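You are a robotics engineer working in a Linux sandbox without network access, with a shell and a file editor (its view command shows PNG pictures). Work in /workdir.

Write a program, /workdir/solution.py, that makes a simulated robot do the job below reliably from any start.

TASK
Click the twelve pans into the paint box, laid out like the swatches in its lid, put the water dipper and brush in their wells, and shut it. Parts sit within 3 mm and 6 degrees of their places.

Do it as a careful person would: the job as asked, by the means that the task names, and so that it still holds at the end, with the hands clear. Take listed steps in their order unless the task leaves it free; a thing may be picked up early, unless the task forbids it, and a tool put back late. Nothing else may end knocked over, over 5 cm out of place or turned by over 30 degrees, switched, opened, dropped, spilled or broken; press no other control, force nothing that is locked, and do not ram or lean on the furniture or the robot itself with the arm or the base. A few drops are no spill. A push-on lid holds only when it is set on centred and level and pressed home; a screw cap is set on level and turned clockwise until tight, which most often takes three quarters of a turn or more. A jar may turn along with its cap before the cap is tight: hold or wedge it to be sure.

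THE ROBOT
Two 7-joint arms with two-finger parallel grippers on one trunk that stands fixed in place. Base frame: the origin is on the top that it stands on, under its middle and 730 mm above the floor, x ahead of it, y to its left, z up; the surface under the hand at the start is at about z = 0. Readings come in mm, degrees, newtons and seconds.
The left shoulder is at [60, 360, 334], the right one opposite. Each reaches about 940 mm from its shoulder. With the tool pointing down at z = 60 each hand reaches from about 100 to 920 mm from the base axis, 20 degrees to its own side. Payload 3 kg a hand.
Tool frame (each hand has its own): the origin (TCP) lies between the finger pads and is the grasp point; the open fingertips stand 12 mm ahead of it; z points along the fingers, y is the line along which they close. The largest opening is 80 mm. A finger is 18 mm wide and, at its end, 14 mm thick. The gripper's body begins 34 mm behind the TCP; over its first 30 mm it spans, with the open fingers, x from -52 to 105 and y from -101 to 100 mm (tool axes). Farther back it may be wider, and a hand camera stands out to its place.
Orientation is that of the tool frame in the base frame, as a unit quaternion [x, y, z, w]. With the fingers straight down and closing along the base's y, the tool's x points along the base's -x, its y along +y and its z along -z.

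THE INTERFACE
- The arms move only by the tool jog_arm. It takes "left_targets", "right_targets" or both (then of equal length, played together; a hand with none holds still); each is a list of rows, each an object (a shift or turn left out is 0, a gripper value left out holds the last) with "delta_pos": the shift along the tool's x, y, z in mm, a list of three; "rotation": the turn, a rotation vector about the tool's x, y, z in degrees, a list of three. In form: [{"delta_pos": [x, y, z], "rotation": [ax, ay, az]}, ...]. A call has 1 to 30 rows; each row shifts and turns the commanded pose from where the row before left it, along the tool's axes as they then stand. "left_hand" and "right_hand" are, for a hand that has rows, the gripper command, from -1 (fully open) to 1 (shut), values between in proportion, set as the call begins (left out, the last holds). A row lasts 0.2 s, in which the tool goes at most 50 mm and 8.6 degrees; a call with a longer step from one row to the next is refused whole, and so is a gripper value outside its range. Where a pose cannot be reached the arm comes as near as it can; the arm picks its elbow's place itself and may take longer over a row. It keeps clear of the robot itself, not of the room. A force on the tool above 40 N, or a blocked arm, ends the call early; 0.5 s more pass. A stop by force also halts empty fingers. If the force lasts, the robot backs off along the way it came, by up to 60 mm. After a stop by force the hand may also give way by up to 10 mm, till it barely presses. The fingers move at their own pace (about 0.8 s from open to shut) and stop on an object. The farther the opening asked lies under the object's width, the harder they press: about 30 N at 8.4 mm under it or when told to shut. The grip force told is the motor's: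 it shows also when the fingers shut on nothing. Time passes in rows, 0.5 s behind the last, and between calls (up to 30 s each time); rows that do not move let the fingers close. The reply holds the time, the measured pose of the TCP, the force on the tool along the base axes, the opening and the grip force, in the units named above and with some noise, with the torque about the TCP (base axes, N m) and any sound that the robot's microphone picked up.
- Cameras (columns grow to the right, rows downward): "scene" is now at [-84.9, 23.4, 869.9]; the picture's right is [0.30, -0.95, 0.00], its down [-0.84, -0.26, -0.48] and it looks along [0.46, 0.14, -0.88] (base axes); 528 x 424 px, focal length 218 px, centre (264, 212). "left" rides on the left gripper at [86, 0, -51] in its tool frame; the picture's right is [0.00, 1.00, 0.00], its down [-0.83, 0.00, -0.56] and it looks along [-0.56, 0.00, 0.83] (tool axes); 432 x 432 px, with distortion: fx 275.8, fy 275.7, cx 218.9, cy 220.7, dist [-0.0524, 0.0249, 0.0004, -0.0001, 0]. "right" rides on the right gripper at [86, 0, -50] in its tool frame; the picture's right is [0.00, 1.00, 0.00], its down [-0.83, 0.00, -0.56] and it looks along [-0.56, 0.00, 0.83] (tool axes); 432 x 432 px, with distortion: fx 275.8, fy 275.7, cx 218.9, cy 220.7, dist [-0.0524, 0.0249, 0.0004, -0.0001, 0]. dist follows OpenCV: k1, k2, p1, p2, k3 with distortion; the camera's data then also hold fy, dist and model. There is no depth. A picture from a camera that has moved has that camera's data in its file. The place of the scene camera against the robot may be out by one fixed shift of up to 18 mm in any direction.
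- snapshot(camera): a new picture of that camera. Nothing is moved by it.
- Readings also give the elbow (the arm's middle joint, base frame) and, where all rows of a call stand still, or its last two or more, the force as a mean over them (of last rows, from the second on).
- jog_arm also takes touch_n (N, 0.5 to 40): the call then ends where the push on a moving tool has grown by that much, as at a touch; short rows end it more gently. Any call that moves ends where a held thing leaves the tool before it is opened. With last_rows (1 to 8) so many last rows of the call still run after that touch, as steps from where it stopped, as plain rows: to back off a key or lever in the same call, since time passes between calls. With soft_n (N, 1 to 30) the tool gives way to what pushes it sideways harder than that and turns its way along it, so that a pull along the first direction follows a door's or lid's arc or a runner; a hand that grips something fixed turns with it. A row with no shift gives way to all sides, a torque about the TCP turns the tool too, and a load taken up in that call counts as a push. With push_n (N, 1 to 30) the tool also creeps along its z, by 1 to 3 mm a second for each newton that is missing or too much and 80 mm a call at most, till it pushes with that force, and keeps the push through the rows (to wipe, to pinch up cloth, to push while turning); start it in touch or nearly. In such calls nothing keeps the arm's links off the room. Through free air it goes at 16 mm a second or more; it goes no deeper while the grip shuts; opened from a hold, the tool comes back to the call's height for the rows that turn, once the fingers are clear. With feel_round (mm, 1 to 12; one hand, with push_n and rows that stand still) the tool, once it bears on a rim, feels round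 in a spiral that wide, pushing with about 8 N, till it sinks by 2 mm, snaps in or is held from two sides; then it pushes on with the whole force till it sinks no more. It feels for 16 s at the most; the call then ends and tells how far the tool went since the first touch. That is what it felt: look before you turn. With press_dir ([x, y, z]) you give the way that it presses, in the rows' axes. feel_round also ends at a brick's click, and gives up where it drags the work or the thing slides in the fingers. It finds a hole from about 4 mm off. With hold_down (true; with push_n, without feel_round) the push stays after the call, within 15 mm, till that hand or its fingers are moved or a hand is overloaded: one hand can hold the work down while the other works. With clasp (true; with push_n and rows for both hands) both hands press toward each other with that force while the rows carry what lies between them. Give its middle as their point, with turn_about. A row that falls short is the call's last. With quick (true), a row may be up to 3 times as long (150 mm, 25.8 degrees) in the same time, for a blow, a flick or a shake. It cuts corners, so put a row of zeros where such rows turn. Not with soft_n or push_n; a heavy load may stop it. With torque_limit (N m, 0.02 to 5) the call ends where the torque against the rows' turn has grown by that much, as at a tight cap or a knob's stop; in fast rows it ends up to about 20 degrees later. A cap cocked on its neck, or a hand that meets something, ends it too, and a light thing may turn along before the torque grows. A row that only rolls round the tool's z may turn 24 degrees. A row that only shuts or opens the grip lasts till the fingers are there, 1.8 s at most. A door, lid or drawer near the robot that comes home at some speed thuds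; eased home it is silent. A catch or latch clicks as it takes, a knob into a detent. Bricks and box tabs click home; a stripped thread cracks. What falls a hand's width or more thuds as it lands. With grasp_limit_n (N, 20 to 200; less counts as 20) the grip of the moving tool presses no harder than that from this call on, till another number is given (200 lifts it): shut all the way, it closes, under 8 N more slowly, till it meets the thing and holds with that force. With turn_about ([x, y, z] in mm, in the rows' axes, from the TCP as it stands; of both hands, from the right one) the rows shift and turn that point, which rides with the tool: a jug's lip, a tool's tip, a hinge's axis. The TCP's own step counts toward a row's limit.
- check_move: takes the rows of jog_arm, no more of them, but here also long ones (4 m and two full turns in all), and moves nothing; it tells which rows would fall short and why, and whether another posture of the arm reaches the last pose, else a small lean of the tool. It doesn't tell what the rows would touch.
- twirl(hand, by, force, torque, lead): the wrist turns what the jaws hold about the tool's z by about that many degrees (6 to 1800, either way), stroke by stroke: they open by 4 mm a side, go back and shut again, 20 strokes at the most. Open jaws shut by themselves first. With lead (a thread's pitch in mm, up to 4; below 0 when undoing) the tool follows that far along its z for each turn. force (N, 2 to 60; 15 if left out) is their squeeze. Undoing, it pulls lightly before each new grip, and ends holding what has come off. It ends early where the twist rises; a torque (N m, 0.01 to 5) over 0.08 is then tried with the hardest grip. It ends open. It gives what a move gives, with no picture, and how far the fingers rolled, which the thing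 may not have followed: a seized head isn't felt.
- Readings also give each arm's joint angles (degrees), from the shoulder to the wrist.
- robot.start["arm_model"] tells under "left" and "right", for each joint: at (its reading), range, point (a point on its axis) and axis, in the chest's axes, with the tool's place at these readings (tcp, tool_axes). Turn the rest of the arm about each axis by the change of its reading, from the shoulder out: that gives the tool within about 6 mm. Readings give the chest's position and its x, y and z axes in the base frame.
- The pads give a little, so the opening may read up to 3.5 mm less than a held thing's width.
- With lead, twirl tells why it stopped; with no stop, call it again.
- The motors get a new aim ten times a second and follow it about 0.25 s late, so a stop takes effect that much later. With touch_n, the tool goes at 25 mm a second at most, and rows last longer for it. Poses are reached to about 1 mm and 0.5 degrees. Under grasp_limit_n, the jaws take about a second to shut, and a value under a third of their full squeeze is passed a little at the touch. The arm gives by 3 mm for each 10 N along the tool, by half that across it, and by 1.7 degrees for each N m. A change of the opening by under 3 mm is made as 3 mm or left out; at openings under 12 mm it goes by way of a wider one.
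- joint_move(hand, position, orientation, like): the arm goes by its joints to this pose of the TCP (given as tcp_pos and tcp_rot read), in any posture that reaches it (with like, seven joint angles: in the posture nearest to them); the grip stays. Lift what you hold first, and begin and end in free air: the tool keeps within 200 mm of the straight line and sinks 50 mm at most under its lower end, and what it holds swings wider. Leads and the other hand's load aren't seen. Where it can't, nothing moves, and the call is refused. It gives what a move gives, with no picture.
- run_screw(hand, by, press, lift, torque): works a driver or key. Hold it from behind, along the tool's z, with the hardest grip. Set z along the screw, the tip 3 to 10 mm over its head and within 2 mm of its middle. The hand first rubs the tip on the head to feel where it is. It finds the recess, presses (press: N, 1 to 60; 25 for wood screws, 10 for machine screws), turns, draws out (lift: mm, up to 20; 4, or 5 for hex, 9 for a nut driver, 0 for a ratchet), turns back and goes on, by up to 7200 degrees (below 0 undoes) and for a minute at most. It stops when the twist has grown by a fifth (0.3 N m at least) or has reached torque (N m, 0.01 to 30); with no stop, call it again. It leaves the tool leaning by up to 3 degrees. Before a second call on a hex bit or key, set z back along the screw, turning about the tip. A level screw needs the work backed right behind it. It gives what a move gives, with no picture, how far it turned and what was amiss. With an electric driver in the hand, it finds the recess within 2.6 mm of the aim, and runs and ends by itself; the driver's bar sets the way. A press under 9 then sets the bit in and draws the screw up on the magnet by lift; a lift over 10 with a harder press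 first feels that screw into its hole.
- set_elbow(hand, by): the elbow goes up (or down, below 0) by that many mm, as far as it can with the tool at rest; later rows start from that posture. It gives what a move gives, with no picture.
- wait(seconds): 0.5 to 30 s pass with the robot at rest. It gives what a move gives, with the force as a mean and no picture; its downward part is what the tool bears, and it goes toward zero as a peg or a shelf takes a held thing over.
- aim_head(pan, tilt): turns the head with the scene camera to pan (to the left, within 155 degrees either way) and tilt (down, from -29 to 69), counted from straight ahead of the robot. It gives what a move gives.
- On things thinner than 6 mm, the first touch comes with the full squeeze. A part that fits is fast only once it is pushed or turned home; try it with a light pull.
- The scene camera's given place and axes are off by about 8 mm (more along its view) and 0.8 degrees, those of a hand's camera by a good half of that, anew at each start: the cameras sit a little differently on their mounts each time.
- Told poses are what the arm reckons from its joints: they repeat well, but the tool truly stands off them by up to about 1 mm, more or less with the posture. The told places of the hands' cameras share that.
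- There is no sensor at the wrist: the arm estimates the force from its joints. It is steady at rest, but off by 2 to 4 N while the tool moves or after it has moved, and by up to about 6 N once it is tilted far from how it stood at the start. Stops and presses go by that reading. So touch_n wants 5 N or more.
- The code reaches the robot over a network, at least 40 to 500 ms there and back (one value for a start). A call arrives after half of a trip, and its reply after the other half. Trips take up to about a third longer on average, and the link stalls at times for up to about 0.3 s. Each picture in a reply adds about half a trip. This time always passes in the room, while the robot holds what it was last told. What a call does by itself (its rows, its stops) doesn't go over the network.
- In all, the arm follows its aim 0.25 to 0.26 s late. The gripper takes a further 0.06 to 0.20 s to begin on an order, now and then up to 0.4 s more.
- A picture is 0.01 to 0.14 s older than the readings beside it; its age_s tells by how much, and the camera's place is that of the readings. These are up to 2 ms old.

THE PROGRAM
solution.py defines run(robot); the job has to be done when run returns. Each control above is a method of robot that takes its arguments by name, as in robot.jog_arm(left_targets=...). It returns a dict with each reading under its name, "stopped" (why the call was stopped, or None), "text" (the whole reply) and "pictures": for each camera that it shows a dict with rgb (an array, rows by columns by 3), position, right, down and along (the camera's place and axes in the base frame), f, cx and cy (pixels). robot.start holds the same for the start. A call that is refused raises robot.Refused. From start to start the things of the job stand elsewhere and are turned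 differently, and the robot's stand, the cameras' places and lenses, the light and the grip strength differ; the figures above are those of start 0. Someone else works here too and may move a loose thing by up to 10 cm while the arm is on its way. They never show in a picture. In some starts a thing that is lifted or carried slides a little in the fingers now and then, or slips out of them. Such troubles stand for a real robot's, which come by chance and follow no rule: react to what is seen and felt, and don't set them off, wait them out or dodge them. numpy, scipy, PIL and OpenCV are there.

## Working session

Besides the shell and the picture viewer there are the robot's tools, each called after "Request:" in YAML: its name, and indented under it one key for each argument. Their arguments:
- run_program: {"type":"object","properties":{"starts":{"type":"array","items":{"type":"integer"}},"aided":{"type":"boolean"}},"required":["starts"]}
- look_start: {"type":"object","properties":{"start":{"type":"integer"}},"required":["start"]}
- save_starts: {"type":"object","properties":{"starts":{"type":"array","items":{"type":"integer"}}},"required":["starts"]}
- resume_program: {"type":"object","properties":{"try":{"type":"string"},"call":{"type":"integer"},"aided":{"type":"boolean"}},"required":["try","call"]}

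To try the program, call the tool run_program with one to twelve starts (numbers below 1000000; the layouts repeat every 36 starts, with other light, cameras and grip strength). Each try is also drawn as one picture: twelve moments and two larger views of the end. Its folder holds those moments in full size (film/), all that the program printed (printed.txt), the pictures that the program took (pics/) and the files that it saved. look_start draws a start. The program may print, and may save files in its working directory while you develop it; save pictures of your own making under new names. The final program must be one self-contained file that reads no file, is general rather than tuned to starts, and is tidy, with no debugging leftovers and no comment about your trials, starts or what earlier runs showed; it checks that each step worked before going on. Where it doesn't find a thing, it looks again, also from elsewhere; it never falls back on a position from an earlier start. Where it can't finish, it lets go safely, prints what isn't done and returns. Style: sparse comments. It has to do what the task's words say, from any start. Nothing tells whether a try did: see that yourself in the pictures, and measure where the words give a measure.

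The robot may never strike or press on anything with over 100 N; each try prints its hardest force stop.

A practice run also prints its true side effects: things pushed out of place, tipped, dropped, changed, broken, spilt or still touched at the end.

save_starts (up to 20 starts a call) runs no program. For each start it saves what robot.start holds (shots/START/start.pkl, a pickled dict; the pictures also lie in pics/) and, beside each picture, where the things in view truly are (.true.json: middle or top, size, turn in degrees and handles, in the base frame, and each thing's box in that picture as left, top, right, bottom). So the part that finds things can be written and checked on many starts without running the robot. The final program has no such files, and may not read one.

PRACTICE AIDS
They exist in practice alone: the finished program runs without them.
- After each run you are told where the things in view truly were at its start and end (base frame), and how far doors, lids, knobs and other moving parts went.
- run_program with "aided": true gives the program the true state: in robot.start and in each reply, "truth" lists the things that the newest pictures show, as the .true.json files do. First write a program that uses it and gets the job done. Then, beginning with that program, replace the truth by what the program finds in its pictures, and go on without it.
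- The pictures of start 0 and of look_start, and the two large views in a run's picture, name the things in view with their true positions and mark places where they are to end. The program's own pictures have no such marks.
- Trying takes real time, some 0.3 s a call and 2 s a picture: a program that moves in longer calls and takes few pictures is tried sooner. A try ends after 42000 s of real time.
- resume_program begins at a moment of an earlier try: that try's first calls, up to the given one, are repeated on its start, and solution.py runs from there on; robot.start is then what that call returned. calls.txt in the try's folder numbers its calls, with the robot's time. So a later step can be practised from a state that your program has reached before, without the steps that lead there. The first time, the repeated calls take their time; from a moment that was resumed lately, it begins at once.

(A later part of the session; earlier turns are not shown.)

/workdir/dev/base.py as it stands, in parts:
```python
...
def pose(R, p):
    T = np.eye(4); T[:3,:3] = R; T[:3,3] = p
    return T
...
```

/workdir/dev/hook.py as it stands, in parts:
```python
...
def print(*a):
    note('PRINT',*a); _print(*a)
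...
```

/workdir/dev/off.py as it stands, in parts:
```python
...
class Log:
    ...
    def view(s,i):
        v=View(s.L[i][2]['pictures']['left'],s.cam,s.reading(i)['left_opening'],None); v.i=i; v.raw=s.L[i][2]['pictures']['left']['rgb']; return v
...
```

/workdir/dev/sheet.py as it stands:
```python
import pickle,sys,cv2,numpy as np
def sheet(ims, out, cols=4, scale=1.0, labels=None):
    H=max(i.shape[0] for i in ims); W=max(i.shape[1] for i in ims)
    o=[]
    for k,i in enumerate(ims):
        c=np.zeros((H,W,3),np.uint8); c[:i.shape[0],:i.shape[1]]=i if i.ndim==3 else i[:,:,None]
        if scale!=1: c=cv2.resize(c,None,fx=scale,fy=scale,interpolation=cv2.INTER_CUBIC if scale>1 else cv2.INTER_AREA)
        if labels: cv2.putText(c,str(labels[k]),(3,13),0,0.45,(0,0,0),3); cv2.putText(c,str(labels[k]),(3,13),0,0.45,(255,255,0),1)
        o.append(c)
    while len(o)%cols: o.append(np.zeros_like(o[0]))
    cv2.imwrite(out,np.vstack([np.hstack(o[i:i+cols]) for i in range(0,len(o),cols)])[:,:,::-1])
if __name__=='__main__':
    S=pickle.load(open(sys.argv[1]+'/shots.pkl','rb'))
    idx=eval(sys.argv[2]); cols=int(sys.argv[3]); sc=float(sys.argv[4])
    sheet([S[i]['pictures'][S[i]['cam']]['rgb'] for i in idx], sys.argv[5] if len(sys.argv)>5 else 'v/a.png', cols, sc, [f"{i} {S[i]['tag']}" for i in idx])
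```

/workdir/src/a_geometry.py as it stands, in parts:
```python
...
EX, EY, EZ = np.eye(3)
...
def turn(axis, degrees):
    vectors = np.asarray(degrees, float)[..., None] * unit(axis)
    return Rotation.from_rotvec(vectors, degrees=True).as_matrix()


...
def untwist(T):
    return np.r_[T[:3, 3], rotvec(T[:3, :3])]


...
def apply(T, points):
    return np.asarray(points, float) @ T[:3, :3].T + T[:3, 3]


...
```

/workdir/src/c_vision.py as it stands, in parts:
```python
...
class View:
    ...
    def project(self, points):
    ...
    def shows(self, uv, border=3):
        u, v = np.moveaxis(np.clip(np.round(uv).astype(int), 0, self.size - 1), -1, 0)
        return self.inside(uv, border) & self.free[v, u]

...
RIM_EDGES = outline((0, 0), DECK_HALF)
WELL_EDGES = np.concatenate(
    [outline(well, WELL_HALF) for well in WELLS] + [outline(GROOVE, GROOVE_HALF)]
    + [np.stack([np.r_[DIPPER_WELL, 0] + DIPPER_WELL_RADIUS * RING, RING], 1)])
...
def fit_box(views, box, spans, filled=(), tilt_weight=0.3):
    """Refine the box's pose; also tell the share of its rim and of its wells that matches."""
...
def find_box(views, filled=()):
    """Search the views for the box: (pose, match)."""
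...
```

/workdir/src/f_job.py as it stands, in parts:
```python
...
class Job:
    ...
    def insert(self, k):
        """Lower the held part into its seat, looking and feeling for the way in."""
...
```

Request:
run_program:
  starts: [4,5,7,8]
  aided: true

```text
start 4: the program ran to its end; ended at 122 s after 111 calls; force stops 0; side effects: none; picture: runs/018_start4/film.png
truly, at the start (base frame, mm): paint box middle [450.0, 100.0, 15.0], turned -180.0 degrees; water dipper middle [187.0, -38.0, 17.0], turned 50.0 degrees; watercolor brush middle [686.0, -13.0, 14.0], turned 133.0 degrees; yellow paint pan middle [334.0, 306.0, 7.0], turned 86.0 degrees; orange paint pan middle [198.0, 221.0, 7.0], turned 151.0 degrees; red paint pan middle [193.0, 159.0, 15.0], turned -15.0 degrees; pink paint pan middle [609.0, 256.0, 7.0], turned -31.0 degrees; purple paint pan middle [131.0, 87.0, 15.0], turned -116.0 degrees; blue paint pan middle [634.0, 93.0, 15.0], turned 44.0 degrees; teal paint pan middle [105.0, 148.0, 15.0], turned 64.0 degrees; green paint pan middle [552.0, 245.0, 7.0], turned -133.0 degrees; beige paint pan middle [761.0, 133.0, 15.0], turned 100.0 degrees; brown paint pan middle [485.0, 226.0, 7.0], turned -162.0 degrees; gray paint pan middle [826.0, 65.0, 15.0], turned 103.0 degrees; black paint pan middle [290.0, 78.0, 15.0], turned 173.0 degrees; paint box lid middle [450.0, -35.0, 46.0], turned to 150.0 degrees (shut 0.0, open 150.0)
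truly, at the end (base frame, mm): paint box middle [450.0, 100.0, 15.0], turned -180.0 degrees; water dipper middle [187.0, -38.0, 17.0], turned 50.0 degrees; watercolor brush middle [686.0, -13.0, 14.0], turned 133.0 degrees; yellow paint pan middle [334.0, 306.0, 7.0], turned 86.0 degrees; orange paint pan middle [198.0, 221.0, 7.0], turned 151.0 degrees; red paint pan middle [193.0, 159.0, 15.0], turned -15.0 degrees; pink paint pan middle [609.0, 256.0, 7.0], turned -31.0 degrees; purple paint pan middle [131.0, 87.0, 15.0], turned -116.0 degrees; blue paint pan middle [634.0, 93.0, 15.0], turned 44.0 degrees; teal paint pan middle [105.0, 148.0, 15.0], turned 64.0 degrees; green paint pan middle [552.0, 245.0, 7.0], turned -133.0 degrees; beige paint pan middle [761.0, 133.0, 15.0], turned 100.0 degrees; brown paint pan middle [485.0, 226.0, 7.0], turned -162.0 degrees; gray paint pan middle [826.0, 65.0, 15.0], turned 103.0 degrees; black paint pan middle [290.0, 78.0, 15.0], turned 173.0 degrees; paint box lid middle [450.0, -35.0, 46.0], turned to 150.0 degrees (shut 0.0, open 150.0)
truly, parts that move: paint box lid turns from 0 (shut) to 150 (open) degrees: 150 at the start, 150 to 150 on the way, 150 at the end
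Stopped: the open paint box with its swatches was not found.
Not done: 12 pan not in place, 1 dipper not in place, 1 brush not in place, lid not shut.
cpu 8 s, wall 109 s, 112 calls, 36 pictures

start 5: the program ran to its end; ended at 124 s after 111 calls; force stops 0; side effects: none; picture: runs/018_start5/film.png
truly, at the start (base frame, mm): paint box middle [450.0, 100.0, 15.0], turned -180.0 degrees; water dipper middle [224.0, -20.0, 17.0], turned 136.0 degrees; watercolor brush middle [708.0, -22.0, 14.0], turned -40.0 degrees; yellow paint pan middle [242.0, 71.0, 15.0], turned 148.0 degrees; orange paint pan middle [184.0, 70.0, 15.0], turned 11.0 degrees; red paint pan middle [230.0, 189.0, 10.0], turned 120.0 degrees; pink paint pan middle [632.0, 245.0, 7.0], turned 103.0 degrees; purple paint pan middle [222.0, 280.0, 7.0], turned -18.0 degrees; blue paint pan middle [505.0, 289.0, 7.0], turned -104.0 degrees; teal paint pan middle [86.0, 96.0, 15.0], turned -61.0 degrees; green paint pan middle [448.0, 236.0, 7.0], turned -21.0 degrees; beige paint pan middle [799.0, 167.0, 15.0], turned 70.0 degrees; brown paint pan middle [522.0, 246.0, 7.0], turned 66.0 degrees; gray paint pan middle [760.0, 86.0, 15.0], turned -179.0 degrees; black paint pan middle [371.0, 259.0, 7.0], turned -35.0 degrees; paint box lid middle [450.0, -35.0, 46.0], turned to 150.0 degrees (shut 0.0, open 150.0)
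truly, at the end (base frame, mm): paint box middle [450.0, 100.0, 15.0], turned -180.0 degrees; water dipper middle [224.0, -20.0, 17.0], turned 136.0 degrees; watercolor brush middle [708.0, -22.0, 14.0], turned -40.0 degrees; yellow paint pan middle [242.0, 71.0, 15.0], turned 148.0 degrees; orange paint pan middle [184.0, 70.0, 15.0], turned 11.0 degrees; red paint pan middle [230.0, 189.0, 10.0], turned 120.0 degrees; purple paint pan middle [222.0, 280.0, 7.0], turned -18.0 degrees; blue paint pan middle [505.0, 289.0, 7.0], turned -104.0 degrees; teal paint pan middle [86.0, 96.0, 15.0], turned -61.0 degrees; green paint pan middle [448.0, 236.0, 7.0], turned -21.0 degrees; beige paint pan middle [799.0, 167.0, 15.0], turned 70.0 degrees; brown paint pan middle [522.0, 246.0, 7.0], turned 66.0 degrees; gray paint pan middle [760.0, 86.0, 15.0], turned -179.0 degrees; black paint pan middle [371.0, 259.0, 7.0], turned -35.0 degrees; paint box lid middle [450.0, -35.0, 46.0], turned to 150.0 degrees (shut 0.0, open 150.0); green project board middle [450.0, 10.0, 4.0], turned -180.0 degrees
truly, parts that move: paint box lid turns from 0 (shut) to 150 (open) degrees: 150 at the start, 150 to 150 on the way, 150 at the end
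Stopped: the open paint box with its swatches was not found.
Not done: 12 pan not in place, 1 dipper not in place, 1 brush not in place, lid not shut.
cpu 8 s, wall 109 s, 112 calls, 36 pictures

start 7: the program ran to its end; ended at 5315 s after 2200 calls; force stops 0; side effects: none; picture: runs/018_start7/film.png
truly, at the start (base frame, mm): paint box middle [550.0, 150.0, 15.0], turned -180.0 degrees; water dipper middle [305.0, -21.0, 17.0], turned 156.0 degrees; watercolor brush middle [767.0, -29.0, 14.0], turned 176.0 degrees; yellow paint pan middle [522.0, 308.0, 7.0], turned 82.0 degrees; orange paint pan middle [247.0, 129.0, 15.0], turned 103.0 degrees; red paint pan middle [179.0, 131.0, 15.0], turned 115.0 degrees; pink paint pan middle [795.0, 139.0, 15.0], turned 135.0 degrees; purple paint pan middle [329.0, 286.0, 7.0], turned -48.0 degrees; blue paint pan middle [624.0, 324.0, 7.0], turned 88.0 degrees; teal paint pan middle [313.0, 338.0, 7.0], turned 76.0 degrees; green paint pan middle [678.0, 259.0, 7.0], turned 28.0 degrees; beige paint pan middle [865.0, 106.0, 15.0], turned 163.0 degrees; brown paint pan middle [711.0, 379.0, 7.0], turned -31.0 degrees; gray paint pan middle [836.0, 233.0, 12.0], turned -45.0 degrees; black paint pan middle [390.0, 128.0, 15.0], turned 173.0 degrees; paint box lid middle [550.0, 15.0, 46.0], turned to 150.0 degrees (shut 0.0, open 150.0)
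truly, at the end (base frame, mm): paint box middle [551.0, 146.0, 15.0], turned -180.0 degrees; water dipper middle [305.0, -21.0, 17.0], turned 156.0 degrees; watercolor brush middle [767.0, -29.0, 14.0], turned 176.0 degrees; yellow paint pan middle [629.0, 102.0, 24.0], turned -180.0 degrees; orange paint pan middle [606.0, 102.0, 24.0], turned -180.0 degrees; red paint pan middle [582.0, 102.0, 24.0], turned -180.0 degrees; pink paint pan middle [559.0, 102.0, 24.0], turned 180.0 degrees; purple paint pan middle [535.0, 102.0, 24.0], turned 0.0 degrees; blue paint pan middle [512.0, 102.0, 25.0], turned 0.0 degrees; teal paint pan middle [313.0, 338.0, 7.0], turned 76.0 degrees; green paint pan middle [605.0, 152.0, 24.0], turned 0.0 degrees; beige paint pan middle [582.0, 152.0, 24.0], turned 0.0 degrees; brown paint pan middle [558.0, 152.0, 24.0], turned 0.0 degrees; gray paint pan middle [340.0, 105.0, 15.0], turned 0.0 degrees; black paint pan middle [511.0, 152.0, 24.0], turned 0.0 degrees; green project board middle [550.0, 60.0, 4.0], turned -180.0 degrees
truly, parts that move: paint box lid turns from 0 (shut) to 150 (open) degrees: 150 at the start, 150 to 150 on the way, 150 at the end
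Trying again: the part slipped out of the fingers.
Trying again: the part slipped out of the fingers.
Trying again: the part slipped out of the fingers.
Trying again: the part slipped out of the fingers.
Trying again: the part slipped out of the fingers.
Trying again: the part slipped out of the fingers.
Trying again: the pan does not lie as it did.
Trying again: the pan does not lie as it did.
Trying again: the pan does not lie as it did.
Trying again: no way to take hold of a dipper.
Trying again: no way to take hold of a dipper.
, in run
    try: _run(r)
         ~~~~^^^
  File "solution.py", line 1873, in run
    step()
    ~~~~^^
  File "solution.py", line 1856, in work
    self.fill()
    ~~~~~~~~~^^
  File "solution.py", line 1810, in fill
    self.stow(part)
    ~~~~~~~~~^^^^^^
  File "solution.py", line 1701, in stow
    elif self.hand.pick(part) and np.isfinite(doubt):
         ~~~~~~~~~~~~~~^^^^^^
  File "solution.py", line 1510, in pick
    arm.grip(0)
    ~~~~~~~~^^^
  File "solution.py", line 372, in grip
    self.move(self.command, self.command, opening=opening)
    ~~~~~~~~~^^^^^^^^^^^^^^^^^^^^^^^^^^^^^^^^^^^^^^^^^^^^^
  File "solution.py", line 360, in move
    reply = self.robot.jog_arm(**{f'{self.side}_targets': rows[i:i + 30]}, **options)
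  File "solution.py", line 1894, in call
    if len(s.log)>CAP: raise KeyError('dev cap')
                       ^^^^^^^^^^^^^^^^^^^^^^^^^
KeyError: 'dev cap'

cpu 3053 s, wall 6653 s, 2201 calls, 520 pictures

start 8: the program ran to its end; ended at 1703 s after 1260 calls; force stops 1, the hardest at 43 N; side effects: none; picture: runs/018_start8/film.png
truly, at the start (base frame, mm): paint box middle [450.0, 100.0, 15.0], turned -180.0 degrees; water dipper middle [109.0, 50.0, 17.0], turned -77.0 degrees; watercolor brush middle [698.0, -50.0, 14.0], turned 151.0 degrees; yellow paint pan middle [321.0, 97.0, 15.0], turned -81.0 degrees; orange paint pan middle [81.0, 146.0, 15.0], turned -7.0 degrees; red paint pan middle [230.0, 219.0, 7.0], turned -176.0 degrees; pink paint pan middle [697.0, 270.0, 7.0], turned 91.0 degrees; purple paint pan middle [206.0, 279.0, 7.0], turned -72.0 degrees; blue paint pan middle [662.0, 134.0, 15.0], turned 176.0 degrees; teal paint pan middle [166.0, 182.0, 12.0], turned 1.0 degrees; green paint pan middle [614.0, 187.0, 11.0], turned 89.0 degrees; beige paint pan middle [814.0, 61.0, 15.0], turned -42.0 degrees; brown paint pan middle [702.0, 148.0, 15.0], turned 144.0 degrees; gray paint pan middle [735.0, 67.0, 15.0], turned 94.0 degrees; black paint pan middle [369.0, 246.0, 7.0], turned -106.0 degrees; paint box lid middle [450.0, -35.0, 46.0], turned to 150.0 degrees (shut 0.0, open 150.0)
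truly, at the end (base frame, mm): paint box middle [452.0, 97.0, 15.0], turned -179.0 degrees; water dipper middle [379.0, 74.0, 26.0], turned -56.0 degrees; watercolor brush middle [444.0, 185.0, 6.0], turned -176.0 degrees; yellow paint pan middle [531.0, 54.0, 24.0], turned 1.0 degrees; orange paint pan middle [507.0, 54.0, 24.0], turned 1.0 degrees; red paint pan middle [484.0, 53.0, 24.0], turned -179.0 degrees; pink paint pan middle [460.0, 53.0, 24.0], turned 0.0 degrees; purple paint pan middle [437.0, 53.0, 24.0], turned 1.0 degrees; blue paint pan middle [413.0, 52.0, 24.0], turned -179.0 degrees; teal paint pan middle [530.0, 104.0, 24.0], turned -179.0 degrees; green paint pan middle [506.0, 104.0, 24.0], turned -179.0 degrees; beige paint pan middle [483.0, 103.0, 24.0], turned -179.0 degrees; brown paint pan middle [459.0, 103.0, 24.0], turned -179.0 degrees; gray paint pan middle [436.0, 103.0, 24.0], turned 1.0 degrees; black paint pan middle [412.0, 102.0, 24.0], turned -179.0 degrees; green project board middle [451.0, 10.0, 4.0], turned -180.0 degrees
truly, parts that move: paint box lid turns from 0 (shut) to 150 (open) degrees: 150 at the start, 150 to 150 on the way, 150 at the end
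Trying again: the part slipped out of the fingers.
Trying again: the fingers missed a pan.
Trying again: the part slipped out of the fingers.
Trying again: the part slipped out of the fingers.
Trying again: the part slipped out of the fingers.
Trying again: the part slipped out of the fingers.
Trying again: no way to take hold of a brush.
Trying again: the fingers missed a brush.
Trying again: a brush had to be freed first.
Trying again: a brush had to be freed first.
Trying again: a brush had to be freed first.
Trying again: no way to take hold of a brush.
Trying again: no way to take hold of a brush.
Trying again: no way to take hold of a brush.
Trying again: no way to take hold of a brush.
Trying again: no way to take hold of a brush.
Trying again: no way to take hold of a brush.
Not done: 1 brush not in place, lid not shut.
cpu 420 s, wall 1854 s, 1261 calls, 207 pictures
```

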